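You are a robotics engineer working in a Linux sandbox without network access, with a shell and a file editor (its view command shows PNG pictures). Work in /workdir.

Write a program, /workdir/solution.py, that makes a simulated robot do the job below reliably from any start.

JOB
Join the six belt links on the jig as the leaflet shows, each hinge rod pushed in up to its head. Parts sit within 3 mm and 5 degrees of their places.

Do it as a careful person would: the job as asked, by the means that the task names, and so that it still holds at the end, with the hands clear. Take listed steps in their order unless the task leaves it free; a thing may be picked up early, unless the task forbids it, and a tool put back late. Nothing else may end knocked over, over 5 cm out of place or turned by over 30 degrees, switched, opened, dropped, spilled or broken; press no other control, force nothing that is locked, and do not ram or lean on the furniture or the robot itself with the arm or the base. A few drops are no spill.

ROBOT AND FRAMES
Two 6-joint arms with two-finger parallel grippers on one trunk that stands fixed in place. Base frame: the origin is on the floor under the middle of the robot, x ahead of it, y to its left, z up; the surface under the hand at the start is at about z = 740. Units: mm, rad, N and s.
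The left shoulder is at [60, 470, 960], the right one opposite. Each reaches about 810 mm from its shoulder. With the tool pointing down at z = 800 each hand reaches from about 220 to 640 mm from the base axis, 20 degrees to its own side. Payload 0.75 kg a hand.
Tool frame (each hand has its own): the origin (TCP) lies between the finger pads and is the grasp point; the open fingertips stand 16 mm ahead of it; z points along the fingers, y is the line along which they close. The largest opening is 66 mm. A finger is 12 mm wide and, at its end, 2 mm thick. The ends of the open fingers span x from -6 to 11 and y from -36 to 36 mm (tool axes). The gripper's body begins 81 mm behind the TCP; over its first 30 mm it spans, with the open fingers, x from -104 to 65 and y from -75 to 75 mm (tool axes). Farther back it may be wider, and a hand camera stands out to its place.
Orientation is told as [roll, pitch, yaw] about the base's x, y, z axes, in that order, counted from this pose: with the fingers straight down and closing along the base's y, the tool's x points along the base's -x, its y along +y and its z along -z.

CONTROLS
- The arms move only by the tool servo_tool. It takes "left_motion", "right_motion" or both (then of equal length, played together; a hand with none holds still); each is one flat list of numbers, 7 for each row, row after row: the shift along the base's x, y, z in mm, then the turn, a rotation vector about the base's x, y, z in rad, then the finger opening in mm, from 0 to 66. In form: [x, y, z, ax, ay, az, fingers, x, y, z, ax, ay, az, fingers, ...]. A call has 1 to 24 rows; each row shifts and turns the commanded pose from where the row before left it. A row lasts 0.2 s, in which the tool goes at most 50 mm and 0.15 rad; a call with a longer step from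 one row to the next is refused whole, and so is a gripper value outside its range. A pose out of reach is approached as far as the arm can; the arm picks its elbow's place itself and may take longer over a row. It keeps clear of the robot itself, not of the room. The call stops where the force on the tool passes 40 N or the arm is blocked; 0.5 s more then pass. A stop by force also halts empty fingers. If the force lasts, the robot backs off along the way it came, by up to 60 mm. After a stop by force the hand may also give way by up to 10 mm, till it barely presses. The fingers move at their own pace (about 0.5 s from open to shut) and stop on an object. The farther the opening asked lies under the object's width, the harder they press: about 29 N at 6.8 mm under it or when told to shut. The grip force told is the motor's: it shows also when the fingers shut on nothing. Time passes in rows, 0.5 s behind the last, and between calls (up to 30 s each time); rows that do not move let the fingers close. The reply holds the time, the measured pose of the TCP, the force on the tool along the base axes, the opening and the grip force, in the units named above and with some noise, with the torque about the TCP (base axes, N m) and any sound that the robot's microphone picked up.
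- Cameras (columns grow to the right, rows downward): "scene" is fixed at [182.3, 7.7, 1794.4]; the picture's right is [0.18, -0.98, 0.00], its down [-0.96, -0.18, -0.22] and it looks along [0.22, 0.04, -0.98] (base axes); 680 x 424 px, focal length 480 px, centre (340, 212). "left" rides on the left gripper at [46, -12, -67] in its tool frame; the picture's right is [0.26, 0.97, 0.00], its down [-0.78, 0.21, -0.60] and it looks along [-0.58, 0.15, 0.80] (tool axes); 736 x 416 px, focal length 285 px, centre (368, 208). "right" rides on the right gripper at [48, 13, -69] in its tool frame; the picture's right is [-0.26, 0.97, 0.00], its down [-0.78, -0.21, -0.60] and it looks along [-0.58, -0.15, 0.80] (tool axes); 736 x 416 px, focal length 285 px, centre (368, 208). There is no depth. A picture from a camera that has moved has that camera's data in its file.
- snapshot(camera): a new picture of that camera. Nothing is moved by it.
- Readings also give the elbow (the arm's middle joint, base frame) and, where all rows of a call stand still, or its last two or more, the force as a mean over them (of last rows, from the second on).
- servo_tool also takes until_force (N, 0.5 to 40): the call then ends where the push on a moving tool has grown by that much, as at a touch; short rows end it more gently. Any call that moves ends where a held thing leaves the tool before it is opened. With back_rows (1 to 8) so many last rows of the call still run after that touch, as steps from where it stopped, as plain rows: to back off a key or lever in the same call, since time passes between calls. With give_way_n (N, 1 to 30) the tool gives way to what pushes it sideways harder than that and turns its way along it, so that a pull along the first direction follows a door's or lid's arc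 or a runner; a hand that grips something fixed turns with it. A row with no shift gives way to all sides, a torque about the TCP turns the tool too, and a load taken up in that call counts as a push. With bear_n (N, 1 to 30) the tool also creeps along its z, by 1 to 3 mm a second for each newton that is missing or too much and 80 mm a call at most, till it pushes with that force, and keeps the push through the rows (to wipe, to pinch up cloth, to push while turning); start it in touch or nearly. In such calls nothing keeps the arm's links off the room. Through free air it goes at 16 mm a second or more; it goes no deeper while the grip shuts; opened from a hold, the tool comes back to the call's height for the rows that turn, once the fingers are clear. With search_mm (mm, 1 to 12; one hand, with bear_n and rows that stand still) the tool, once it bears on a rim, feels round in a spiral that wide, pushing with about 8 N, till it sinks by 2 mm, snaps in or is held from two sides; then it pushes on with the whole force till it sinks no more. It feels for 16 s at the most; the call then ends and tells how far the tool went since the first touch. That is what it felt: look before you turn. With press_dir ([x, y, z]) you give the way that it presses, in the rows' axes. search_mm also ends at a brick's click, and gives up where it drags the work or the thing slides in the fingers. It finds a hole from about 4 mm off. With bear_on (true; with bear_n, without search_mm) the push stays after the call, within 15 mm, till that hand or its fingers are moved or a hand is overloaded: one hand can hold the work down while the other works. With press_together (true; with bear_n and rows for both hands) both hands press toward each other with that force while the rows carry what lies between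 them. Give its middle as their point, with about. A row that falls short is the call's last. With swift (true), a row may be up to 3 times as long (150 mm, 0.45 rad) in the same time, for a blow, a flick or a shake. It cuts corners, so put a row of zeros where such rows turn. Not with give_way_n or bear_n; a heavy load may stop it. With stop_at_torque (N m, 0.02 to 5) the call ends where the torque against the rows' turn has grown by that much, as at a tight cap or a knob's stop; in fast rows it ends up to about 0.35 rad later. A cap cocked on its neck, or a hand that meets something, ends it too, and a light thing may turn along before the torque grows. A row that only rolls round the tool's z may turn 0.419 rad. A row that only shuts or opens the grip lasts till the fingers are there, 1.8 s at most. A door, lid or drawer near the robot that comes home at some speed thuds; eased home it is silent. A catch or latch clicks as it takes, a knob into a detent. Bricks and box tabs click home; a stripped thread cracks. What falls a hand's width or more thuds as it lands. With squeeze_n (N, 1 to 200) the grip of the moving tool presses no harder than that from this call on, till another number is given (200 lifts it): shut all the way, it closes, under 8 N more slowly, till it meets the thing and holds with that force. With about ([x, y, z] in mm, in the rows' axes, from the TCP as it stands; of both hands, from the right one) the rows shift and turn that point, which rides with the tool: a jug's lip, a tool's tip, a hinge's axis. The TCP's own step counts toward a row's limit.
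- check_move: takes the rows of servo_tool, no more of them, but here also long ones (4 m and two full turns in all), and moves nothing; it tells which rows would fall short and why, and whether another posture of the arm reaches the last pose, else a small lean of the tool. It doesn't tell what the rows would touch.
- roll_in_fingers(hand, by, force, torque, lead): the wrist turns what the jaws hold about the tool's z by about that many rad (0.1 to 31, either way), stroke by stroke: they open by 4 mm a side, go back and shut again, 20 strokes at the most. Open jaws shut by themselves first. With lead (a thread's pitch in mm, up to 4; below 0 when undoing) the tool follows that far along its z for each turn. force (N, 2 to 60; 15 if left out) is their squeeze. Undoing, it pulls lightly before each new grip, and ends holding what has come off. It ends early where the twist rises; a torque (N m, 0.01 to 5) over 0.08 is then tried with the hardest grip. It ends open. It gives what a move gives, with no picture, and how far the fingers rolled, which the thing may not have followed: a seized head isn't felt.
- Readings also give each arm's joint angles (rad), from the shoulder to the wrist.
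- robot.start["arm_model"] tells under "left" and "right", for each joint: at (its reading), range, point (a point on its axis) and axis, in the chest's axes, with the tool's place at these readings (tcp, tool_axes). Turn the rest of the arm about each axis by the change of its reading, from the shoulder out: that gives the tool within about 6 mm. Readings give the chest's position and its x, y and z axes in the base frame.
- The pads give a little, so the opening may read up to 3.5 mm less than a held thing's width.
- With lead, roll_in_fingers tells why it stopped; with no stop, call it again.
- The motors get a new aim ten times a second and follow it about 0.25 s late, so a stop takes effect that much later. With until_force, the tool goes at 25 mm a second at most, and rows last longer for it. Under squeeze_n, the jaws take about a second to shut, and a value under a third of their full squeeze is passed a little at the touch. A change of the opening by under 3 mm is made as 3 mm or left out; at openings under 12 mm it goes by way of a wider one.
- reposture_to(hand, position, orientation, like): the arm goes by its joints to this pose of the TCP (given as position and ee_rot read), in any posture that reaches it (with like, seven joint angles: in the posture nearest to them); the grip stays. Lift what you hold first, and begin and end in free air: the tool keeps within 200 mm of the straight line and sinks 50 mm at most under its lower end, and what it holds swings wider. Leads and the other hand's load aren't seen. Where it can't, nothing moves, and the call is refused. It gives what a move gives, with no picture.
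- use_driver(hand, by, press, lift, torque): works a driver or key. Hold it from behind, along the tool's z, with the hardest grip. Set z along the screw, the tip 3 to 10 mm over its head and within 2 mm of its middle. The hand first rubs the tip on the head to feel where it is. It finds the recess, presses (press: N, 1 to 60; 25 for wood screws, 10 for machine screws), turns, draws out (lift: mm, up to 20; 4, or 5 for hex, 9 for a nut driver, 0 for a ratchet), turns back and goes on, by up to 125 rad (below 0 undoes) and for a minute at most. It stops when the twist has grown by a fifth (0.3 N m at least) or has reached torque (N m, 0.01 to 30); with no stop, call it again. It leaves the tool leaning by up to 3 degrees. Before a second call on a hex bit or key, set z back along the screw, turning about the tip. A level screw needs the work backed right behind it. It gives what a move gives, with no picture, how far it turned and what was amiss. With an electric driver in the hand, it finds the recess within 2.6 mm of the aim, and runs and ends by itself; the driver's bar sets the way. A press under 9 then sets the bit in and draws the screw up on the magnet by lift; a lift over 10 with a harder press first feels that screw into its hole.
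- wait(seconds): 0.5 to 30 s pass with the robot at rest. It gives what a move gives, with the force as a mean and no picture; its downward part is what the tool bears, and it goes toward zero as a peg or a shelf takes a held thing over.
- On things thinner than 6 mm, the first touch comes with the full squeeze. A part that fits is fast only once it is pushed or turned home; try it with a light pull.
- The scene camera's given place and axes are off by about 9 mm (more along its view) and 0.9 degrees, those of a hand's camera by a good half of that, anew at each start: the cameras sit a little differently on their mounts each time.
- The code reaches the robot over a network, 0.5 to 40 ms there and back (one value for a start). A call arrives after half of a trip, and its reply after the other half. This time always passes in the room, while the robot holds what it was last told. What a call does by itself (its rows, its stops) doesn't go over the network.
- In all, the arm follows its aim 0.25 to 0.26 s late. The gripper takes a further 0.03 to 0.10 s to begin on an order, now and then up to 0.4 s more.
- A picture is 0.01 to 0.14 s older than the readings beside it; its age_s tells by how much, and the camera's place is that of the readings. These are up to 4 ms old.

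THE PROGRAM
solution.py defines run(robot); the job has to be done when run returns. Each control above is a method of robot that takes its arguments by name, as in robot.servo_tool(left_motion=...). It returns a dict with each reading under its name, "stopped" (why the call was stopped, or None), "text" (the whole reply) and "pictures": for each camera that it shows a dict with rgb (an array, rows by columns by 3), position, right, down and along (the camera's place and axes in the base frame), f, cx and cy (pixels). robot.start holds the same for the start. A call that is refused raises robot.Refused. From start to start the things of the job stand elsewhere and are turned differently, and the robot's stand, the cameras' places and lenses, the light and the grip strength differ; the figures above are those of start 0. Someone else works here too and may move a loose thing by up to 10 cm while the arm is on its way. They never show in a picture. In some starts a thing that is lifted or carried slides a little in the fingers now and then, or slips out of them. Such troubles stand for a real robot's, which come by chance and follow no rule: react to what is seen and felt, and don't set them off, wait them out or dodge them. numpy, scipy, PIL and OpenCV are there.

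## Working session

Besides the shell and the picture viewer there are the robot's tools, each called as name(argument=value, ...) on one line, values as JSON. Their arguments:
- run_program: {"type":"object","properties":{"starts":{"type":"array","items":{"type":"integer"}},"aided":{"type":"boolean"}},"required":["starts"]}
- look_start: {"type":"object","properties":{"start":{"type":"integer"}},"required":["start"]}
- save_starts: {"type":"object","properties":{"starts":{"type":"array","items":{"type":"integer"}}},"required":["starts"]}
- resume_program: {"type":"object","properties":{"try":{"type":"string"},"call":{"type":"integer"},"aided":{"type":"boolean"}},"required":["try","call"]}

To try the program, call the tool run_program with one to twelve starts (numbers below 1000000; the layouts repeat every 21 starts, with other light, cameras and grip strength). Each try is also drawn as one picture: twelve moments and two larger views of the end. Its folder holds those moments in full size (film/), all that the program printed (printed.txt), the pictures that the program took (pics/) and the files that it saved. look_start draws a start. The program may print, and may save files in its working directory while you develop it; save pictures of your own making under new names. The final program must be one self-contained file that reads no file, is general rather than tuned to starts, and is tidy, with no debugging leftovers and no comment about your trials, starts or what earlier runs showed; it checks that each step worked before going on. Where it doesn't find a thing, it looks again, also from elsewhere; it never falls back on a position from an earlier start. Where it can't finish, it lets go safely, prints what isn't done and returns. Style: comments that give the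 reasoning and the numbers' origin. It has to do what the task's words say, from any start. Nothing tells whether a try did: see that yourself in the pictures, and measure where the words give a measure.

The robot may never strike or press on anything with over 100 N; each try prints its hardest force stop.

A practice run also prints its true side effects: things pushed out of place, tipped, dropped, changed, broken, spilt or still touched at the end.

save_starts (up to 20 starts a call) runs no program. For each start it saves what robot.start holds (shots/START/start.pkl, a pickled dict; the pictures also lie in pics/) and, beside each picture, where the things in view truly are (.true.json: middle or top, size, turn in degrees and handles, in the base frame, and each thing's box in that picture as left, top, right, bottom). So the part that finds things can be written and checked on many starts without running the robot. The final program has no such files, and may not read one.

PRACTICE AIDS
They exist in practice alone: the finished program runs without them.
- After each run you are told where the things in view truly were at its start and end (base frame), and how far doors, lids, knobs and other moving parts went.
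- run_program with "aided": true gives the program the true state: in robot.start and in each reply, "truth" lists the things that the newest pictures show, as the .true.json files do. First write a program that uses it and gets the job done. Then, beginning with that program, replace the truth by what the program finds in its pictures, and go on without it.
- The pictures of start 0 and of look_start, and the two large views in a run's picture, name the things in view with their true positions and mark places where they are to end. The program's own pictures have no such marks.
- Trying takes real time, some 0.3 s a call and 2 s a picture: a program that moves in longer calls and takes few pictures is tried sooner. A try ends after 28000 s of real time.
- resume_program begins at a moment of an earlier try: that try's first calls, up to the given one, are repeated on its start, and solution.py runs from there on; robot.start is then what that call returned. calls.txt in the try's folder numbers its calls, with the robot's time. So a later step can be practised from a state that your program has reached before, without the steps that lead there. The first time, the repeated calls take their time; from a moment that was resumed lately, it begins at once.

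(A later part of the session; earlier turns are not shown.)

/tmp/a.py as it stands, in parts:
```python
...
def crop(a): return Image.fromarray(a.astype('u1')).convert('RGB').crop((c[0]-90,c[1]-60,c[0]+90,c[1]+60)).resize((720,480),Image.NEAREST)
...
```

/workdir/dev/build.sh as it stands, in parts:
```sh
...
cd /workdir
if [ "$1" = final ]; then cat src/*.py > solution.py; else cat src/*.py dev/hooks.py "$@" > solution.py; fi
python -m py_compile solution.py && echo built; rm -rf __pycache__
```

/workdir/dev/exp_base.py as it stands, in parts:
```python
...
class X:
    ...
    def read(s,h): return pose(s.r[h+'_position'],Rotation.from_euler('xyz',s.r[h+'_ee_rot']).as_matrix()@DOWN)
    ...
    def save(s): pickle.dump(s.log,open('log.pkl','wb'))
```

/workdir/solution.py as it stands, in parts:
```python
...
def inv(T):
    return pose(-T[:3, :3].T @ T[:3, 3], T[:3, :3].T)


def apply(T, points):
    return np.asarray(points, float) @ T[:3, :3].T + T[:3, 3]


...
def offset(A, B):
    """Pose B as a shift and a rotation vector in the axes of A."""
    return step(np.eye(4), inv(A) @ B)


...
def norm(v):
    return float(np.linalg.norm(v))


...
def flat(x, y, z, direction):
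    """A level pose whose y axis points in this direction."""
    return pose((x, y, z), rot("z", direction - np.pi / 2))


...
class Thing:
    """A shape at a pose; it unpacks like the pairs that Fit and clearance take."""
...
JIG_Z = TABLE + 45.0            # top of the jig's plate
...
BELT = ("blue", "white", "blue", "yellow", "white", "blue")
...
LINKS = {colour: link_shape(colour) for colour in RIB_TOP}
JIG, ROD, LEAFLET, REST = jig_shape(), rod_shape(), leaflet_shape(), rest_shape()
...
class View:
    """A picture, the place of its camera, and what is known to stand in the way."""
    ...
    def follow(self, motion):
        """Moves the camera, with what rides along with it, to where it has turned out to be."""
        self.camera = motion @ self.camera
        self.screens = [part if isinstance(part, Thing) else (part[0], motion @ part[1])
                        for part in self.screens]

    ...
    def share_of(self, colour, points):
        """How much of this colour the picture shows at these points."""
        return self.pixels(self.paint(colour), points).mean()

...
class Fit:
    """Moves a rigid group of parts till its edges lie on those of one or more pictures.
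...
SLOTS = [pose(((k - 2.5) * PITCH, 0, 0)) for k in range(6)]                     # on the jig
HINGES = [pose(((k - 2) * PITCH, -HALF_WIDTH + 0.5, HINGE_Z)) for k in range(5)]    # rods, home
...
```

View /workdir/runs/041_start72/film.png

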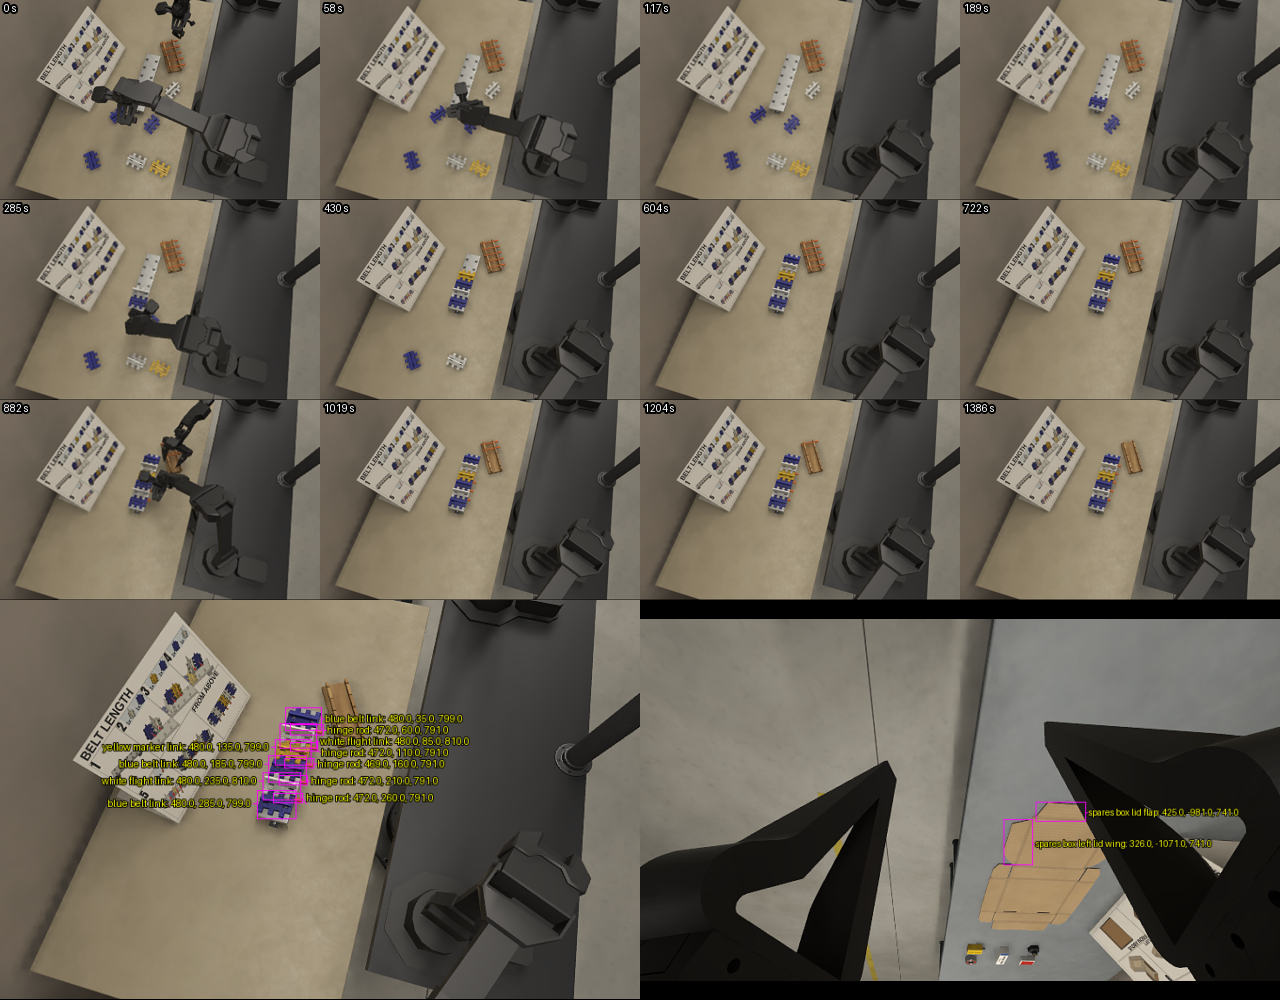

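```bash
cd /workdir && python - <<'E'
from PIL import Image,ImageDraw
sel=['runs/041_start72/pics/524_left.png','runs/041_start72/pics/582_left.png','runs/041_start71/pics/676_left.png','runs/041_start71/pics/733_left.png']
W=Image.new('RGB',(736*2,416*2))
for k,p in enumerate(sel):
    im=Image.open(p).convert('RGB').rotate(180).crop((150,170,518,378)).resize((736,416),Image.LANCZOS); ImageDraw.Draw(im).text((3,3),p[-26:],fill='magenta')
    W.paste(im,(736*(k%2),416*(k//2)))
W.save('my/a.png')
E
cat dev/hooks.py; grep -h "HINGE\|hinge" runs/030_start*/log.txt | head -20
```

```text
# ================= development hooks
import pickle as _pk, time as _time, sys as _sys, os as _os, traceback as _tb
from PIL import Image as _Im, ImageDraw as _ID
np.set_printoptions(precision=1, suppress=True, linewidth=200)
_D = dict(n=0, calls=0, t=0.0, truth={}, room=None, fits=0, pic=0)
_LOG = open('log.txt', 'w')
def _log(*a): print(f"[{_D['calls']}|{_D['t']:.0f}]", *a, flush=True, file=_LOG)
def _f6(x): return f"{np.round(x[:3],1)}{np.round(np.degrees(x[3:]),1)}"
class _Robot:
    def __init__(s, r): s.r = r; s.start = r.start; s.Refused = r.Refused
    def __getattr__(s, k):
        def f(**kw):
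            rep = getattr(s.r, k)(**kw); _D['calls'] += 1; _D['t'] = rep.get('t', _D['t'])
            if k == 'snapshot': _D['pic'] += 1
            for x in rep.get('truth') or []: _D['truth'][x['name']] = x
            _D['last_truth'] = rep.get('truth') or _D.get('last_truth')
            if rep.get('stopped'): _log('STOPPED', rep['stopped'])
            if 'out of reach' in rep['text'] or 'sound' in rep['text'].lower() and 'sound: none' not in rep['text'].lower():
                _log('TEXT', [l for l in rep['text'].split('\n') if 'reach' in l or 'ound' in l])
            return rep
        return f
def _overlay(view, parts, name, text):
    P, T = view.outline(parts); s = 2
    im = _Im.fromarray(view.rgb.astype('u1')).resize(tuple(int(v) for v in view.size * s), _Im.BICUBIC); d = _ID.Draw(im)
    if len(P):
        uv = view.project(P)[0]; gap, st = view.nearest_edges(uv, view.normals(P, T), 2)
        for p, e, w in zip((uv + .5) * s, gap, st): d.rectangle([p[0] - 1, p[1] - 1, p[0], p[1]], fill='cyan' if w < view.faint else 'lime' if abs(e) < .8 else 'red')
    im = im.rotate(180); _ID.Draw(im).text((2, 2), text, fill='magenta'); im.save(name, quality=88)
_fit0 = Fit.__init__
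def _fit(s, views, parts, pivot, sigma, search=0):
    _fit0(s, views, parts, pivot, sigma, search)
    who = _sys._getframe(1).f_code.co_name
    if who in ('settle', 'find_stray'): return
    _D['fits'] += 1
    text = f"fit{_D['fits']} {who} sc {s.score:.2f} n {s.count} mv {_f6(offset(pivot, s.move @ pivot))}"
    _log('   ', text)
    for k, v in enumerate(views):
        _overlay(v, [(sh, s.move @ T) for sh, T in parts], f"f{_D['fits']:03d}{'abc'[k]}.jpg", text)
    if SAVE_FITS:
        def name(sh): return next((k for k, v in _SH.items() if v is sh), None)
        _pk.dump(dict(who=who, views=[(v.rgb.astype('u1'), v.f, v.centre, v.camera, [(name(a), b) for a, b in v.screens]) for v in views],
                      parts=[(name(a), b) for a, b in parts], pivot=pivot, sigma=sigma, search=search, move=s.move), open(f"f{_D['fits']:03d}.pkl", 'wb'))
Fit.__init__ = _fit
_SH = dict(JIG=JIG, ROD=ROD, LEAFLET=LEAFLET, REST=REST, GRIPPER=GRIPPER, **LINKS, **{f'F{k}': v for k, v in FINGERS.items()}, **{f'S{k}': v for k, v in FINGER_SHADES.items()})
SAVE_FITS = True
_tk0 = Arm.take
def _tk(s, reply): _tk0(s, reply); s.force = np.array(reply[s.hand + '_wrist_force'])
Arm.take = _tk
_app0 = Arm.approach
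def _app(s, T, way, tolerance, point=FINGER_TIP, *a, **k):
    c = _D['calls']; ok = _app0(s, T, way, tolerance, point, *a, **k)
    _log(f"    approach {s.hand} ok={ok} n={_D['calls']-c} miss {s.miss(T, point)} turn {np.degrees(step(s.tool, T)[3:])} lag {s.lag*1000} F {s.force}")
    return ok
Arm.approach = _app
_grip0 = Arm.grip
def _grip(s, width, *a, **k):
    m = s.miss(s.true_pose(s.goal), FINGER_TIP); _grip0(s, width, *a, **k); _log(f"    grip {s.hand} {width} -> {s.opening} miss before {m} F {s.force}")
Arm.grip = _grip
class _P(_pk.Pickler):
    def persistent_id(s, o):
        if isinstance(o, _Robot): return 'robot'
        if isinstance(o, Shape): return next(k for k, v in _SH.items() if v is o)
def _save(room, tag):
    def d(o):
        if isinstance(o, Thing): return ('T', next(k for k, v in _SH.items() if v is o.shape), o.T, o.askew, id(o))
        if isinstance(o, Arm): return ('A', {k: d(v) for k, v in vars(o).items() if k != 'robot'})
        if isinstance(o, list): return [d(v) for v in o]
        if isinstance(o, dict): return {k: d(v) for k, v in o.items()}
        return o
    _pk.dump({k: d(v) for k, v in vars(room).items() if k not in ('robot', 'scene')}, open(f"state_{_D['calls']}.pkl", 'wb'))
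def _load(robot, path):
    memo = {}
    def u(o):
        if isinstance(o, tuple) and isinstance(o[0], str) and o[0] == 'T': return Thing(_SH[o[1]], o[2]) if len(o) == 3 else memo.setdefault(o[4], Thing(_SH[o[1]], o[2], o[3]))
        if isinstance(o, tuple) and isinstance(o[0], str) and o[0] == 'A':
            a = Arm.__new__(Arm); vars(a).update({k: u(v) for k, v in o[1].items()}); a.robot = robot; return a
        if isinstance(o, list): return [u(v) for v in o]
        if isinstance(o, dict): return {k: u(v) for k, v in o.items()}
        return o
    room = Room.__new__(Room); vars(room).update(u(_pk.loads(path) if isinstance(path, bytes) else _pk.load(open(path, 'rb')))); room.robot = robot
    vars(room).setdefault('searches', {s.colour: 0 for s in PARTS})
    if 'links' in vars(room): room.loose = vars(room).pop('links') + vars(room).pop('rods'); room.spotted = []; room.ghosts = []; room.lost = []
    return room
_sur0 = Room.survey
def _sur(s, *a, **k):
    r = _sur0(s, *a, **k); _D['room'] = s; _save(s, '')
    _log('SURVEY belt', len(s.belt), 'hinged', list(s.hinged), 'links', [(l.shape.colour[0], *l.T[:2, 3].round().astype(int).tolist()) for l in s.lying_about(*LINKS.values())], 'rods', len(s.lying_about(ROD)), 'spotted', len(s.spotted))
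    return r
Room.survey = _sur
_take0 = take
def take(room, p, *a, **k):
    _log(f"TAKE {p.thing.shape.colour}{' ASKEW' * p.thing.askew} {p.arm.hand} cost {p.cost:.1f} at {p.thing.T[:3,3]} lean {np.degrees(np.arccos(np.clip(-p.tool[2,2],-1,1))):.0f} tip {apply(p.hold.T,FINGER_TIP)} w {p.width} slide {p.slide} way {p.way}")
    return _take0(room, p, *a, **k)
_learn0 = Arm.learn
def _learn(s, true):
    _learn0(s, true); _log(f"      learn {s.hand} n={len(s.sightings)} off {s.offsets*1000} shift {s.shift} local {_f6(s.local)}")
Arm.learn = _learn
_mis0 = Mishap.__init__
def _mis(s, *a): _mis0(s, *a); _D['room'] and _save(_D['room'], ''); _log('MISHAP', *a, [f.name for f in _tb.extract_stack()[-6:-1]])
Mishap.__init__ = _mis
_fs0 = find_stray
def find_stray(views, shape, starts, alike, **k):
    starts = list(starts); t0 = _time.process_time(); r = _fs0(views, shape, starts, alike, **k); _D['fits'] += 1; view = views[0]
    text = f"fit{_D['fits']} strays {shape.colour} views {len(views)} starts {len(starts)} cpu {_time.process_time()-t0:.0f} " + ' '.join(f"{t.T[:3,3]} tilt {np.degrees(np.arccos(np.clip(t.T[2,2],-1,1))):.0f} hd {np.degrees(heading(t.T)):.0f}" for t in r)
    _log('   ', text); _overlay(view, [tuple(t) for t in r] or [(shape, pose())], f"f{_D['fits']:03d}a.jpg", text)
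    def name(sh): return next((k for k, v in _SH.items() if v is sh), None)
    _pk.dump(dict(who='strays', views=[(v.rgb.astype('u1'), v.f, v.centre, v.camera, [(name(a), b) for a, b in v.screens]) for v in views], parts=[(name(shape), T) for T in starts], shape=name(shape), alike=[t.T for t in alike], k=k), open(f"f{_D['fits']:03d}.pkl", 'wb'))
    return r
_run0 = run
def run(robot):
    t = _time.time(); r = _Robot(robot)
    try: globals().get('dev_run', _run0)(r)
    finally: _log('END real', round(_time.time() - t), 'cpu', round(_time.process_time()), 'pics', _D['pic'])
[13|33] SURVEY belt 0 hinged [] links [('b', 494, 307), ('b', 598, 350), ('b', 393, 74), ('y', 340, 237), ('w', 431, 434), ('w', 567, 144)] rods 5 spotted 0
[28|75] SURVEY belt 0 hinged [] links [('b', 494, 307), ('b', 598, 350), ('b', 393, 74), ('y', 340, 237), ('w', 431, 434), ('w', 567, 144)] rods 5 spotted 0
[43|119] SURVEY belt 0 hinged [] links [('b', 494, 307), ('b', 598, 350), ('b', 393, 74), ('y', 340, 237), ('w', 431, 434), ('w', 567, 144)] rods 5 spotted 0
[76|187] SURVEY belt 0 hinged [] links [('b', 494, 307), ('b', 598, 350), ('b', 393, 74), ('y', 340, 237), ('w', 606, 205), ('w', 431, 434)] rods 5 spotted 0
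[118|279] SURVEY belt 1 hinged [] links [('b', 598, 350), ('b', 393, 74), ('y', 340, 237), ('w', 431, 434), ('w', 605, 205)] rods 5 spotted 0
[173|388] SURVEY belt 2 hinged [] links [('b', 598, 350), ('b', 393, 74), ('y', 340, 237), ('w', 431, 434)] rods 5 spotted 0
[212|468] SURVEY belt 3 hinged [] links [('b', 598, 350), ('y', 340, 237), ('w', 431, 434)] rods 5 spotted 0
[252|555] SURVEY belt 4 hinged [] links [('b', 598, 350), ('w', 431, 434)] rods 5 spotted 0
[307|662] SURVEY belt 5 hinged [] links [('b', 598, 350)] rods 5 spotted 0
[336|727] SURVEY belt 5 hinged [] links [('b', 389, 91)] rods 5 spotted 0
[379|814] SURVEY belt 6 hinged [] links [] rods 5 spotted 0
[433|905]     fit139 check_hinge sc 0.74 n 39 mv [ 0.1 -1.6  0.2][ 0.3 -0.   0.1]
[433|905]     fit140 check_hinge sc 0.73 n 39 mv [ 0.  11.3  0.2][0. 0. 0.]
[433|905]     fit141 check_hinge sc 0.29 n 44 mv [0.1 2.6 0.2][-1.1  0.   0.5]
[433|905]     fit142 check_hinge sc 0.27 n 53 mv [0.1 9.  0.2][-0.6  0.  -0. ]
[433|905]     fit143 check_hinge sc 0.21 n 77 mv [0.1 4.4 0.2][ 0.3 -0.  -0.4]
[433|905]     fit144 check_hinge sc 0.25 n 94 mv [ 0.1 -1.3  0.2][ 0.1 -0.  -0. ]
[433|905]     fit145 check_hinge sc 0.22 n 100 mv [0.1 1.8 0.1][-1.8 -0.   0.9]
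[440|933] SURVEY belt 6 hinged [0] links [] rods 4 spotted 0
[452|969]     fit149 check_hinge sc 0.79 n 39 mv [ 0.2 -0.7 -0.4][ 0.9 -0.   0.4]
```

View /workdir/my/a.png

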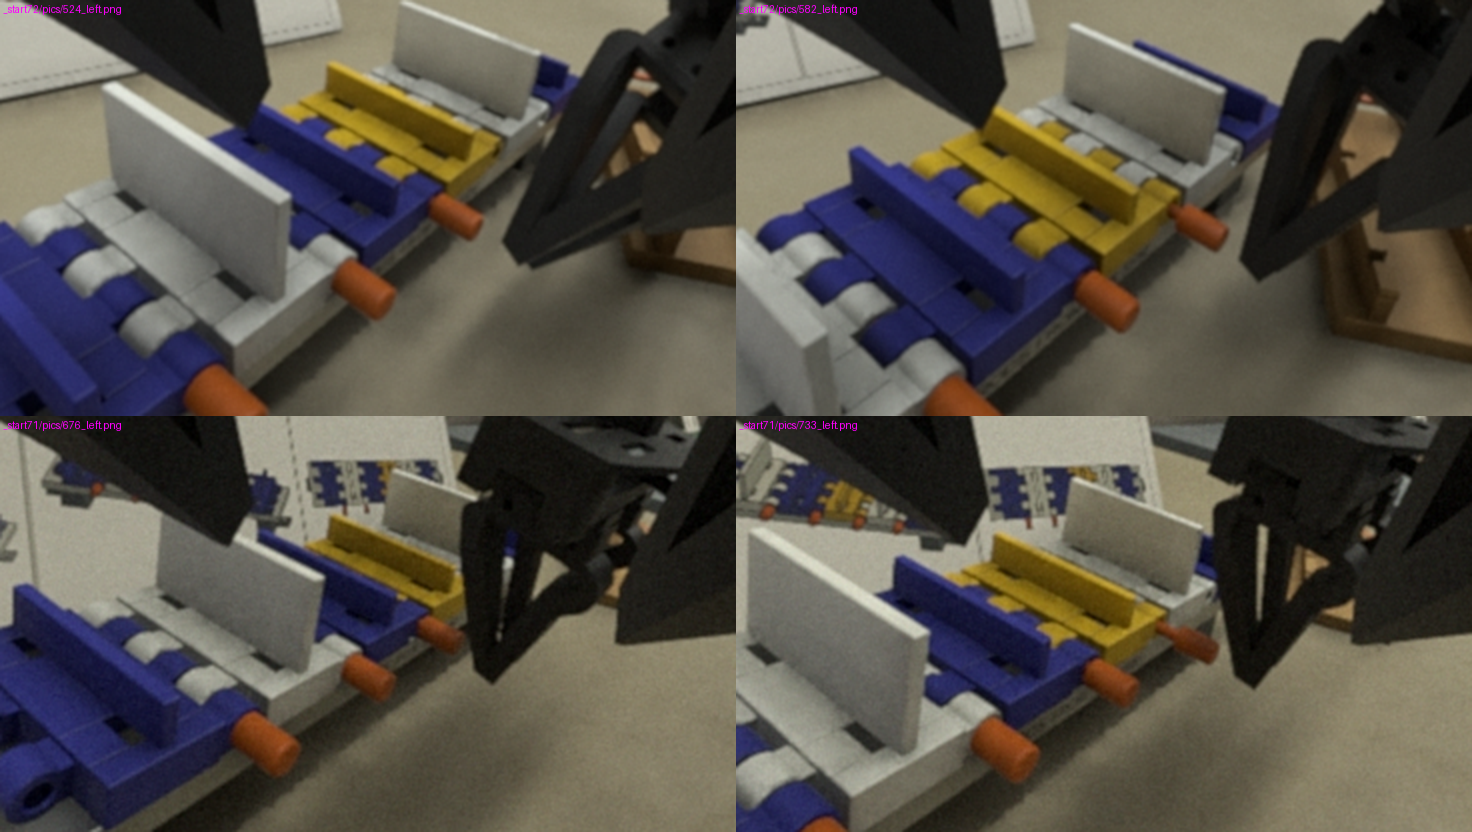

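```bash
cd /workdir && cat runs/041_start71/printed.txt; grep -l "truly" -r runs/030_start* 2>/dev/null | head -3; python - <<'E'
import re,glob,collections
import numpy as np
rows=collections.defaultdict(list)
for f in sorted(glob.glob('runs/03[0178]_start*/log.txt')):
    L=open(f).read().split('\n')
    groups=collections.OrderedDict()
    ev=[]
    for l in L:
        m=re.match(r'\[(\d+)\|\d+\]\s+fit\d+ check_hinge sc ([\d.]+) n (\d+) mv \[\s*(\S+)\s+(\S+)\s+(\S+)\]',l)
        if m:
            c=int(m[1])
            if c not in groups: groups[c]=[]; ev.append(('c',c))
            groups[c].append((float(m[2]),int(m[3]),float(m[5])))
        elif 'TAKE orange' in l: ev.append(('t',0))
    out=[]
    for k,c in ev:
        if k=='t': out.append([])
        else:
            g=groups[c]; i=int(np.argmax([(s-.5)*n for s,n,y in g])); out[-1].append(round(g[i][2]-13*i,1))
    out=[o for o in out if o]
    print(f[5:-8],out)
    for o in out:
        rows['first'].append(o[0])
        if len(o)>=3: rows['pushed'].append(o[-1]); 
        if len(o)==1: rows['kept'].append(o[0])
for k,v in rows.items(): print(k,len(v),np.percentile(v,[0,5,25,50,75,95,100]).round(1))
E
```

```text
Trying again: the link doesn't go down onto its teeth
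Done: the six links are joined, and each rod was seen to be in up to its head.
030_start1050 [[-1.6, -0.7], [1.0], [0.8], [0.2], [1.4]]
030_start1058 [[0.7], [-3.0, -3.1, -0.1], [-0.4], [-11.1, -11.3, 0.6], [-9.6, -9.4, 0.6]]
030_start41 [[-7.8], [0.1], [-0.5], [0.5], [0.4]]
030_start42 [[-6.2], [0.4], [0.2], [0.3], [0.2]]
030_start43 [[-0.0], [0.0], [0.0], [0.2], [0.2]]
030_start44 [[-3.6, -3.7, 0.8], [0.0], [-1.3, -1.3, 0.4], [-0.2], [0.3]]
030_start45 [[-13.7, -14.1, 0.2], [-11.2, -11.3, 0.6], [-2.7, -2.5, 0.8], [-12.5, -12.7, 0.5], [-10.1, -10.2, 0.2]]
030_start46 [[-23.7, -24.2, 0.0], [-10.9, -11.4, 0.1], [-1.0], [-10.8, -10.8, -0.1], [-11.4, -11.1, 0.0]]
030_start48 [[1.3], [-0.1], [1.0], [-0.3], [0.4]]
030_start49 [[-13.0], [0.2], [-19.9, -20.3, 1.1], [-10.2, -10.3, -3.9]]
030_start50 [[-36.0, -35.6, 0.5], [-9.3, -10.3, 0.2], [-11.0, -11.0, 0.7], [-12.8, -13.0, 0.4], [-11.4, -11.4, 0.4]]
030_start51 [[0.6], [0.3], [4.4, -3.5, 0.3], [-2.0, -2.7, -0.2], [5.1]]
031_start215 [[0.1], [-18.8, -17.9, 1.1], [-14.0, 0.6], [-1.4, -1.4, 0.5], [-11.5, -11.4, 0.6]]
031_start220 [[-9.8, -9.7, 5.5], [-10.2, -9.5, 1.3], [-2.0, -1.5, 1.1], [-0.5], [-1.8, -1.7, 5.6]]
031_start221 [[-25.5, -12.5, 0.1], [0.5], [-1.0], [-37.0, -37.1, 0.7], [-11.0, -11.1, -0.0]]
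031_start222 [[-0.2], [0.6], [0.7], [-9.2, -9.3, 0.4], [0.1]]
031_start223 [[0.9], [0.4], [0.3], [-0.1], [-9.7, -0.5, -0.2]]
031_start224 []
031_start225 [[-2.9, -2.2, 1.1], [0.4], [0.0], [-10.6, -10.5, 0.6], [-9.5, -9.5, 0.1]]
031_start226 [[0.2], [0.1], [-0.1], [-9.2, -9.6, 14.0], [-9.7, -9.6, 1.6]]
031_start227 [[-7.7, -7.7, 0.2], [0.5], [0.3], [-12.8, -13.4, 0.1], [0.1]]
031_start228 [[-2.2, -2.2, 0.4], [0.1], [0.3], [-0.9], [-10.2, -10.1, 0.4]]
031_start229 [[2.1, -3.0, 0.3], [0.6], [0.8], [-12.2, -12.3, 0.3], [-10.0, -10.2, 0.3]]
031_start230 [[-2.3, -1.8, 1.1], [-0.3], [0.4], [0.1], [0.5]]
037_start224 []
037_start231 []
037_start232 []
037_start233 []
037_start234 []
037_start235 []
038_start236 []
038_start237 []
038_start238 []
038_start239 []
038_start240 []
038_start241 []
038_start242 []
038_start243 []
first 114 [-37.  -15.7  -9.8  -0.4   0.3   1.    5.1]
kept 64 [-13.   -1.   -0.    0.2   0.5   1.    5.1]
pushed 48 [-3.9 -0.2  0.2  0.4  0.7  4.1 14. ]
```

```bash
cd /workdir && cat > dev/gaps.py <<'E'
"""gaps.py RUN START JIGX JIGY [n]: how far each rod stands out, in the last hand pictures"""
import sys, glob, json
from PIL import Image
exec(open('solution.py').read())
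run_, start, jx, jy = sys.argv[1], sys.argv[2], float(sys.argv[3]), float(sys.argv[4])
jig = Thing(JIG, flat(jx, jy, JIG_Z, 0))
belt = [Thing(LINKS[c], jig.T @ S) for c, S in zip(BELT, SLOTS)]
ps = [p for p in sorted(glob.glob(f'runs/{run_}_start{start}/pics/*.png'), key=lambda p: int(p.split('/')[-1].split('_')[0])) if 'scene' not in p][-int(sys.argv[5]):]
for p in ps:
    c = json.load(open(p[:-4] + '.json')); c['rgb'] = np.array(Image.open(p).convert('RGB'))
    v = View(c)
    f = Fit([v], [jig] + belt, v.camera, np.repeat((8, 0.05), 3), search=4)
    if f.score < 0.35 or f.count < 200: print(p[-14:], 'no', round(f.score, 2), f.count); continue
    v.follow(inv(f.move)); v.screens = [jig] + belt
    out = []
    for H in HINGES:
        T = jig.T @ H
        g = Fit([v], [(ROD, T)], T, (0.5, 6, 0.5, 0.03, 1e-6, 0.03), 1)
        head = apply(g.move @ T, [(0, y, 0) for y in (-15, -9, -3)])
        ok = g.count > 20 and g.score > .55 and v.share_of('orange', head) > .4
        out.append(f"{offset(T, g.move @ T)[1]:5.1f}({g.score:.2f},{norm(T[:3,3]-v.camera[:3,3]):3.0f})" if ok else '       -       ')
    print(p[-14:], round(f.score, 2), f.count, *out)
E
nproc; (python dev/gaps.py 041 72 480 160 42 > my/g72.txt &  python dev/gaps.py 041 71 480 10 42 > my/g71.txt; wait); cat my/g72.txt my/g71.txt
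```

```text
2
/469_right.png 0.65 1674   1.1(0.78,311)   1.0(0.86,270)        -               -               -       
/482_right.png no 0.18 1632
/485_right.png no 0.23 1593
/493_right.png no 0.34 2164
s/499_left.png 0.59 1825   0.7(0.68,171)   1.2(0.77,194)        -               -               -       
/501_right.png 0.37 1935   0.2(0.82,246)        -               -               -               -       
s/503_left.png 0.59 1828   0.7(0.70,171)   1.2(0.78,193)        -               -               -       
/507_right.png 0.39 1927   0.3(0.82,231)        -               -               -               -       
s/509_left.png 0.59 1802   0.7(0.70,171)   1.1(0.74,193)        -               -               -       
/512_right.png 0.39 1870   0.7(0.84,220)        -               -               -               -       
s/514_left.png 0.58 1803   0.7(0.68,171)   1.1(0.73,193)        -               -               -       
s/524_left.png 0.56 1810   0.7(0.68,170)   1.1(0.78,193)  -1.1(0.82,224)        -               -       
/538_right.png no 0.16 1497
/541_right.png no 0.19 1444
/550_right.png no 0.33 2084
s/556_left.png 0.57 1694        -          1.0(0.66,173)  -1.3(0.79,195)        -               -       
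/559_right.png no 0.27 2057
s/561_left.png 0.58 1691        -          0.9(0.66,173)  -1.4(0.83,195)        -               -       
/565_right.png no 0.31 1957
s/567_left.png 0.58 1686        -          1.0(0.68,173)  -1.4(0.78,195)        -               -       
/570_right.png no 0.33 1929
s/572_left.png 0.57 1686        -          0.9(0.69,173)  -1.4(0.80,195)        -               -       
s/582_left.png 0.58 1684        -          1.1(0.65,172)  -1.4(0.79,194)  -4.9(0.84,225)        -       
s/595_left.png no 0.34 2074
/600_right.png 0.7 1643  -0.1(0.93,390)   0.1(0.89,346)  -2.3(0.82,304)  -5.5(0.89,266)        -       
/602_right.png 0.7 1639  -0.1(0.92,389)   0.1(0.89,346)  -2.3(0.79,304)  -5.6(0.85,266)        -       
/609_right.png 0.7 1663  -0.0(0.91,389)  -0.0(0.85,345)  -2.4(0.87,304)   0.0(0.87,265)        -       
/624_right.png no 0.19 1065
/627_right.png no 0.18 1007
/635_right.png 0.35 2100   0.5(0.84,305)   0.8(0.90,274)        -               -               -       
s/641_left.png 0.61 1032        -               -         -1.8(0.84,145)   0.8(0.80,180)        -       
/643_right.png 0.35 1896   0.4(0.84,293)   0.7(0.88,260)        -               -               -       
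s/645_left.png 0.61 1024        -               -         -1.8(0.88,145)   0.8(0.79,180)        -       
/649_right.png 0.35 1875   0.4(0.79,280)   0.9(0.84,245)        -               -               -       
s/651_left.png 0.61 1017        -               -         -1.8(0.83,145)   0.8(0.82,179)        -       
/654_right.png 0.36 1819        -          0.6(0.82,235)        -               -               -       
s/656_left.png 0.61 1013        -               -         -1.8(0.84,144)   0.7(0.79,179)        -       
s/667_left.png 0.6 1011        -               -         -1.8(0.88,144)   0.6(0.78,179)  -2.4(0.81,219)
s/680_left.png 0.36 1963   0.4(0.70,271)   0.1(0.66,233)  -1.9(0.69,201)   0.4(0.73,177)        -       
/685_right.png 0.71 1564  -0.2(0.94,436)  -0.4(0.86,391)  -2.6(0.86,347)   0.1(0.78,306)  -3.0(0.85,267)
/687_right.png 0.7 1564  -0.2(0.88,435)  -0.3(0.89,391)  -2.6(0.82,347)   0.0(0.81,305)  -3.1(0.79,267)
/695_right.png 0.69 1568  -0.3(0.87,434)  -0.2(0.90,389)  -2.5(0.87,346)  -0.1(0.80,304)  -0.0(0.83,266)
/617_right.png 0.77 1337  -0.1(0.87,302)   0.0(0.80,264)        -               -               -       
/630_right.png no 0.23 501
/633_right.png no 0.2 308
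/644_right.png no 0.27 2186
s/650_left.png 0.58 1750   0.4(0.77,197)   0.6(0.77,228)        -               -               -       
/652_right.png no 0.28 2056
s/654_left.png 0.58 1751   0.4(0.80,197)   0.6(0.74,228)        -               -               -       
/658_right.png no 0.3 2080
s/660_left.png 0.57 1755   0.4(0.76,197)   0.7(0.78,228)        -               -               -       
/663_right.png no 0.28 2058
s/666_left.png 0.57 1754   0.4(0.79,197)   0.7(0.74,228)        -               -               -       
s/676_left.png 0.5 1757   0.2(0.74,196)   0.7(0.83,228)  -1.1(0.77,265)        -               -       
/689_right.png no 0.31 189
/693_right.png no 0.0 0
/702_right.png no 0.26 2202
s/708_left.png 0.6 1655   0.2(0.70,173)   0.8(0.79,196)  -1.0(0.80,228)        -               -       
/710_right.png no 0.29 1909
s/712_left.png 0.6 1653   0.2(0.74,173)   0.7(0.81,196)  -1.0(0.76,228)        -               -       
/716_right.png no 0.27 1867
s/718_left.png 0.6 1648   0.2(0.74,173)   0.6(0.76,196)  -1.0(0.79,227)        -               -       
/721_right.png no 0.3 1713
s/723_left.png 0.6 1646   0.4(0.75,172)   0.7(0.78,195)  -1.3(0.80,227)        -               -       
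s/733_left.png 0.58 1644   0.0(0.80,172)   0.6(0.77,195)  -1.1(0.81,227)  -9.9(0.68,264)        -       
/746_right.png 0.45 2040   0.4(0.80,224)   0.6(0.79,197)  -1.9(0.83,179) -10.9(0.68,174)        -       
s/751_left.png 0.61 1644   0.2(0.72,174)   0.5(0.75,197)  -1.3(0.84,228) -10.2(0.74,266)        -       
s/753_left.png 0.61 1641   0.2(0.81,174)   0.5(0.71,196)  -1.1(0.76,228) -10.1(0.80,266)        -       
s/761_left.png 0.6 1632   0.1(0.83,173)   0.6(0.71,196)  -1.4(0.76,227)   0.9(0.74,265)        -       
/775_right.png no 0.46 48
/779_right.png no 0.0 0
/788_right.png no 0.28 1988
s/794_left.png 0.63 1276        -               -         -1.8(0.83,197)   0.4(0.80,226)        -       
/796_right.png no 0.3 1621
s/798_left.png 0.64 1271        -               -         -1.8(0.81,196)   0.5(0.82,225)        -       
/802_right.png no 0.31 1588
s/804_left.png 0.61 1218        -               -         -1.8(0.82,196)   0.5(0.83,225)        -       
/807_right.png no 0.32 1458
s/809_left.png 0.62 1214        -               -         -1.8(0.82,196)   0.4(0.81,225)        -       
s/818_left.png 0.62 1213        -               -         -1.7(0.78,196)   0.5(0.85,224) -10.5(0.85,260)
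/832_right.png 0.47 1764        -          0.2(0.84,227)  -1.9(0.81,199)   0.5(0.74,182)        -       
s/837_left.png 0.6 1505        -          0.6(0.71,174)  -1.4(0.72,197)   0.4(0.86,229)  -9.5(0.74,266)
s/839_left.png 0.61 1504        -          0.5(0.64,174)  -1.4(0.75,197)   0.5(0.76,229)  -9.4(0.71,266)
s/846_left.png 0.61 1503        -          0.6(0.72,173)  -1.3(0.80,196)   0.1(0.80,228)   1.3(0.74,265)
```

```bash
cd /workdir && cat dev/rodplan_test.py dev/dbg.py | head -90; python - <<'E'
import glob
# which rods had a push in the last two runs: scene picture followed by at most 5 hand pictures
for run,starts in (('040',range(53,65)),('041',range(65,77))):
    for s in starts:
        ps=sorted(glob.glob(f'runs/{run}_start{s}/pics/*.png'),key=lambda p:int(p.split('/')[-1].split('_')[0]))
        segs=[]
        for p in ps:
            if 'scene' in p: segs.append([])
            elif segs: segs[-1].append(p.split('_')[-1][0])
        out=''
        for g in segs:
            if len(set(g))==2 and len(g)>=9 and g[-1]!=g[0]: out+=' T'
            elif len(set(g))==2 and len(g)<=5 and out: out+='p'
        print(s,out)
E
```

```text
import sys; sys.path.insert(0,'dev')
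from plan_test import *
for i in map(int,sys.argv[1:]) if sys.argv[1:] else range(20):
    room=mk(i); P=Planner(room); t0=time.time(); out=f'{i}:'
    room.jig.T[2,3]=JIG_Z; room.loose=room.lying_about(ROD); room.belt=[Thing(LINKS[c],room.jig.T@S_) for c,S_ in zip(BELT,SLOTS)]
    for a in room.arms: a.mount=pose((47,-12*a.side,-68))
    for n in range(12):
        if len(room.hinged)==5: break
        k=len(room.hinged); p,home,place=P.next_rod_move(k)
        if p is None: out+=' STUCK'; break
        a=p.arm; room.forget(p.thing); out+=f' | {a.hand[0].upper()}{p.cost:.1f} l{np.degrees(np.arccos(-p.tool[2,2])):.0f}'
        if place is None:
            poses=[home@pose((0,-b,0))@p.hold.T for b in (SHAFT+30,60,0)]
            busy=[(GRIPPER,T) for T in poses]+fingers(poses[0],OPENING); tg=apply(home,(0,-25,0))
            L=P.lookouts(room.other(a),tg,busy); q0=a.angles; a.load=Thing(ROD,inv(p.hold.T)); setarm(a,shifted(p.tool,25*UP)); w1=room.route(a,a.raised(poses[0],40),11); setarm(a,poses[0]); w2=[room.route(room.other(a),T,OPEN) is not None for T in L[:4]]; a.load=None; a.angles=a.goal=q0; out+=('' if w1 else ' NOWAY1')+('' if all(w2) else f' NOWAY2{w2}'); pu=P.runs(k,ROD_PUSHES,(50,-5),0,[])
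            out+=f' r{np.degrees(np.arccos(home[2,2])):.0f}'+(f' d{norm((L[0]@room.other(a).mount)[:3,3]-tg):.0f}' if L else ' NOLOOK')+(f' p{pu[0][1].hand[0]}{pu[0][0]:.1f}' if pu else ' NOPUSH')
            room.hinged[k]=Thing(ROD,home)
        else: p.thing.T=place; room.loose.append(p.thing); out+=f' >{(place[:2,3]-room.jig.T[:2,3]).round().astype(int).tolist()}'
    print(out,f'{time.time()-t0:.0f}s',flush=True)
import sys,glob,pickle,time
import numpy as np
np.set_printoptions(precision=2,suppress=True,linewidth=220)
def lib():
    g={}
    src=''.join(open(f).read() for f in sorted(glob.glob('/workdir/src/*.py')))
    open('/tmp/lib_all.py','w').write(src)
    exec(compile(src,'/tmp/lib_all.py','exec'),g); return g
globals().update({k:v for k,v in lib().items() if not k.startswith('__')})
from PIL import Image,ImageDraw
def overlay(view,parts,s=2,pad=15,full=False,text='',flip=True):
    P,T=view.outline(parts); uv=view.project(P)[0]
    if len(P)==0: full=True
    a=np.zeros(2,int) if full else np.maximum(uv.min(0)-pad,0).astype(int); b=view.size if full else np.minimum(uv.max(0)+pad,view.size).astype(int)
    im=Image.fromarray(view.rgb[a[1]:b[1],a[0]:b[0]].astype('u1')); im=im.resize((int(im.width*s),int(im.height*s)),Image.BICUBIC); d=ImageDraw.Draw(im)
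    if len(P):
        gap,st=view.nearest_edges(uv,view.normals(P,T),2)
        for p,e,w in zip((uv-a+.5)*s,gap,st): d.rectangle([p[0]-(s>1.5),p[1]-(s>1.5),p[0],p[1]],fill='cyan' if w<view.faint else 'lime' if abs(e)<.8 else 'red')
    if flip: im=im.rotate(180)
    ImageDraw.Draw(im).text((2,2),text,fill='magenta'); return im
def sheet(ims,out='/workdir/my/a.png',maxw=1600):
    W=Image.new('RGB',(maxw,6000));x=y=hh=mx=0
    for im in ims:
        if x+im.width>maxw and x: x=0;y+=hh;hh=0
        W.paste(im,(x,y));x+=im.width;hh=max(hh,im.height);mx=max(mx,x)
    W.crop((0,0,mx,y+hh)).save(out)
R0=np.diag([-1.,1,-1])
def readpose(r,h): return pose(r[h+'_position'],Rotation.from_euler('xyz',r[h+'_ee_rot']).as_matrix()@R0)
def survey(i): return pickle.load(open(glob.glob(f'/workdir/runs/00[56]_start{i}/log.pkl')[0],'rb'))
_SH = dict(JIG=JIG, ROD=ROD, LEAFLET=LEAFLET, REST=REST, GRIPPER=GRIPPER, **LINKS, **{f'F{k}': v for k, v in FINGERS.items()}, **{f'S{k}': v for k, v in FINGER_SHADES.items()})
def load_state(path):
    memo = {}
    def u(o):
        if isinstance(o, tuple) and isinstance(o[0], str) and o[0] == 'T': return Thing(_SH[o[1]], o[2]) if len(o) == 3 else memo.setdefault(o[4], Thing(_SH[o[1]], o[2], o[3]))
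        if isinstance(o, tuple) and isinstance(o[0], str) and o[0] == 'A':
            a = Arm.__new__(Arm); vars(a).update({k: u(v) for k, v in o[1].items()}); a.robot = None; return a
        if isinstance(o, list): return [u(v) for v in o]
        if isinstance(o, dict): return {k: u(v) for k, v in o.items()}
        return o
    room = Room.__new__(Room); vars(room).update(u(pickle.load(open(path, 'rb')))); room.robot = None
    if 'links' in vars(room): room.loose = vars(room).pop('links') + vars(room).pop('rods'); room.spotted = []; room.ghosts = []; room.lost = []
    return room
def load_fit(path):
    d=pickle.load(open(path,'rb'))
    d['views']=[View(dict(rgb=r,f=f,cx=c[0]+.5,cy=c[1]+.5),cam,[(_SH[a],b) for a,b in sc if a]) for r,f,c,cam,sc in d['views']]
    d['parts']=[(_SH[a],b) for a,b in d['parts']]
    return d
import json
def pic(path):
    j=json.load(open(path[:-3]+'json')); j['rgb']=np.array(Image.open(path).convert('RGB')); return j
def scene_at(run,call):
    """the scene picture taken at (or last before) this call"""
    n=sum(1 for l in open(run+'/calls.txt') if int(l.split()[0])<=call and 'snapshot' in l)
    ps=sorted(glob.glob(run+'/pics/*.png')); last={}
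    return ps
53  Tp Tp T T T
54  Tp T T T T
55  T T Tp T T
56  T T T T T
57  Tp T Tp Tp Tp
58  T T T T Tp
59  T T T T Tp
60  Tp T T T T
61  T T T Tp Tp
62  T T T T T
63  T T T T T
64  T T T T T
65  Tp T T T T
66  Tp Tp Tp Tp Tp
67  Tp Tp Tp Tp Tp
68  Tp Tp Tp Tp Tp
69  T T T T T
70  T T T Tp Tp
71  T Tp T Tp Tp
72  T Tp T Tp Tp
73  T Tp Tp T T
74  Tp T Tp T Tp
75  Tp T T T T
76  T T T T Tp
```

```bash
cd /workdir && (python dev/gaps.py 040 54 480 60 64 | grep -v " no " > my/g72.txt &  python dev/gaps.py 040 57 530 10 34 | grep -v " no " > my/g71.txt; wait); head -24 my/g72.txt; echo; cat my/g71.txt; ls runs/040_start54/pics/*.png | tail -68 | xargs -n1 basename | head -24 | tr '\n' ' '
```

```text
/331_right.png 0.39 1469        -               -               -               -               -       
/339_right.png 0.35 1437        -               -               -               -               -       
/342_right.png 0.48 1490        -               -               -               -               -       
/346_right.png 0.46 557        -               -               -               -               -       
/350_right.png 0.42 609        -               -               -               -               -       
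/357_right.png 0.74 599        -               -               -               -               -       
s/387_left.png 0.58 1363        -               -               -               -               -       
s/391_left.png 0.6 1363        -               -               -               -               -       
s/397_left.png 0.6 1362        -               -               -               -               -       
s/402_left.png 0.58 1367        -               -               -               -               -       
s/413_left.png 0.57 1363  -1.6(0.83,193)        -               -               -               -       
s/426_left.png 0.5 1744  -1.6(0.62,168)        -               -               -               -       
/431_right.png 0.73 1486  -0.8(0.81,273)        -               -               -               -       
/433_right.png 0.72 1483  -0.7(0.83,273)        -               -               -               -       
s/467_left.png 0.58 1644  -0.8(0.81,193)        -               -               -               -       
s/471_left.png 0.59 1647  -0.8(0.77,193)        -               -               -               -       
s/476_left.png 0.58 1626  -0.9(0.83,193)        -               -               -               -       
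s/481_left.png 0.57 1627  -0.9(0.80,193)        -               -               -               -       
s/491_left.png 0.52 1632  -0.8(0.83,193)   0.5(0.79,230)        -               -               -       
s/527_left.png 0.62 1939  -0.8(0.71,213)   0.8(0.81,237)        -               -               -       
s/531_left.png 0.61 1944  -0.8(0.78,213)   0.7(0.80,237)        -               -               -       
s/536_left.png 0.62 1949  -0.8(0.78,213)   0.8(0.80,237)        -               -               -       
s/541_left.png 0.62 1949  -0.8(0.77,213)   0.8(0.78,237)        -               -               -       
s/551_left.png 0.59 1930  -0.8(0.76,212)   0.8(0.79,237)   1.0(0.79,268)        -               -       

s/689_left.png 0.69 1685   0.2(0.84,181)  -0.2(0.87,204)   0.4(0.86,235)   2.3(0.58,273)        -       
/694_right.png 0.39 2036   0.7(0.74,235)   0.3(0.73,210)        -               -               -       
s/696_left.png 0.68 1684   0.3(0.86,181)  -0.2(0.86,204)   0.4(0.85,235)        -               -       
/699_right.png 0.39 2004   0.7(0.78,226)   0.4(0.82,201)        -               -               -       
s/701_left.png 0.68 1683   0.2(0.86,180)  -0.2(0.85,204)   0.4(0.85,235)   2.3(0.60,272)        -       
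/705_right.png 0.37 2033   1.7(0.77,233)   1.6(0.67,209)        -               -               -       
s/707_left.png 0.68 1683   0.2(0.87,180)  -0.2(0.84,203)   0.4(0.88,235)        -               -       
/710_right.png 0.38 2012   0.7(0.82,225)   0.5(0.78,200)        -               -               -       
s/712_left.png 0.69 1683   0.3(0.86,180)  -0.2(0.82,203)   0.4(0.85,235)   2.0(0.57,272)        -       
/716_right.png 0.4 2012   0.6(0.79,235)   0.3(0.75,211)        -               -               -       
s/718_left.png 0.68 1683   0.2(0.84,180)  -0.2(0.84,203)   0.4(0.86,235)        -               -       
/721_right.png 0.39 1959   0.6(0.77,224)   0.5(0.87,198)        -               -               -       
s/723_left.png 0.68 1683   0.2(0.83,180)  -0.2(0.83,203)   0.4(0.89,235)        -               -       
s/733_left.png 0.65 1684   0.3(0.85,180)  -0.2(0.81,203)   0.4(0.79,235)  -1.2(0.85,272)        -       
/746_right.png 0.48 2104   0.6(0.78,223)   0.0(0.84,198)   0.4(0.79,183)  -1.3(0.57,181)        -       
s/751_left.png 0.69 1704   0.3(0.85,180)  -0.2(0.83,203)   0.5(0.85,235)  -1.0(0.84,272)        -       
s/753_left.png 0.69 1700   0.3(0.85,180)  -0.2(0.86,203)   0.5(0.83,235)  -1.1(0.85,272)        -       
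/765_right.png 0.69 233        -               -               -               -               -       
/776_right.png 0.43 1992   1.1(0.73,286)   0.6(0.85,258)        -               -               -       
s/782_left.png 0.69 1566        -         -0.1(0.86,182)   0.4(0.85,205)  -1.2(0.85,237)        -       
/784_right.png 0.42 1666        -          1.1(0.85,246)   0.8(0.83,223)        -               -       
s/786_left.png 0.7 1560        -         -0.1(0.87,181)   0.5(0.81,205)  -1.2(0.83,237)        -       
/791_right.png 0.4 1652        -          0.2(0.85,226)   0.3(0.87,200)        -               -       
s/793_left.png 0.7 1553        -         -0.1(0.89,181)   0.4(0.85,204)  -1.1(0.82,236)        -       
/796_right.png 0.41 1659        -          0.6(0.81,226)   0.5(0.87,200)        -               -       
s/798_left.png 0.7 1552        -         -0.1(0.90,181)   0.4(0.85,204)  -1.1(0.84,236)        -       
/801_right.png 0.4 1622        -          0.2(0.80,215)   0.8(0.90,188)        -               -       
s/803_left.png 0.69 1551        -         -0.0(0.91,180)   0.4(0.82,204)  -1.2(0.80,236)        -       
s/813_left.png 0.7 1550        -          0.1(0.93,180)   0.5(0.85,204)  -1.4(0.85,235) -10.1(0.78,273)
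/826_right.png 0.48 1956        -         -0.1(0.79,229)   0.2(0.80,205)  -1.5(0.79,190)        -       
s/831_left.png 0.69 1561        -          0.0(0.87,182)   0.3(0.81,205)  -1.6(0.86,236) -10.2(0.82,273)
s/833_left.png 0.69 1558        -         -0.1(0.86,182)   0.4(0.85,205)  -1.6(0.87,236) -10.4(0.83,273)
s/841_left.png 0.69 1549        -         -0.0(0.91,181)   0.5(0.81,204)  -1.4(0.84,235)   0.3(0.84,272)
342_right.png 346_right.png 350_right.png 357_right.png 362_scene.png 368_right.png 371_right.png 382_right.png 387_left.png 389_right.png 391_left.png 395_right.png 397_left.png 400_right.png 402_left.png 413_left.png 421_scene.png 426_left.png 431_right.png 433_right.png 441_scene.png 447_right.png 450_right.png 460_right.png xargs: basename: terminated by signal 13
```

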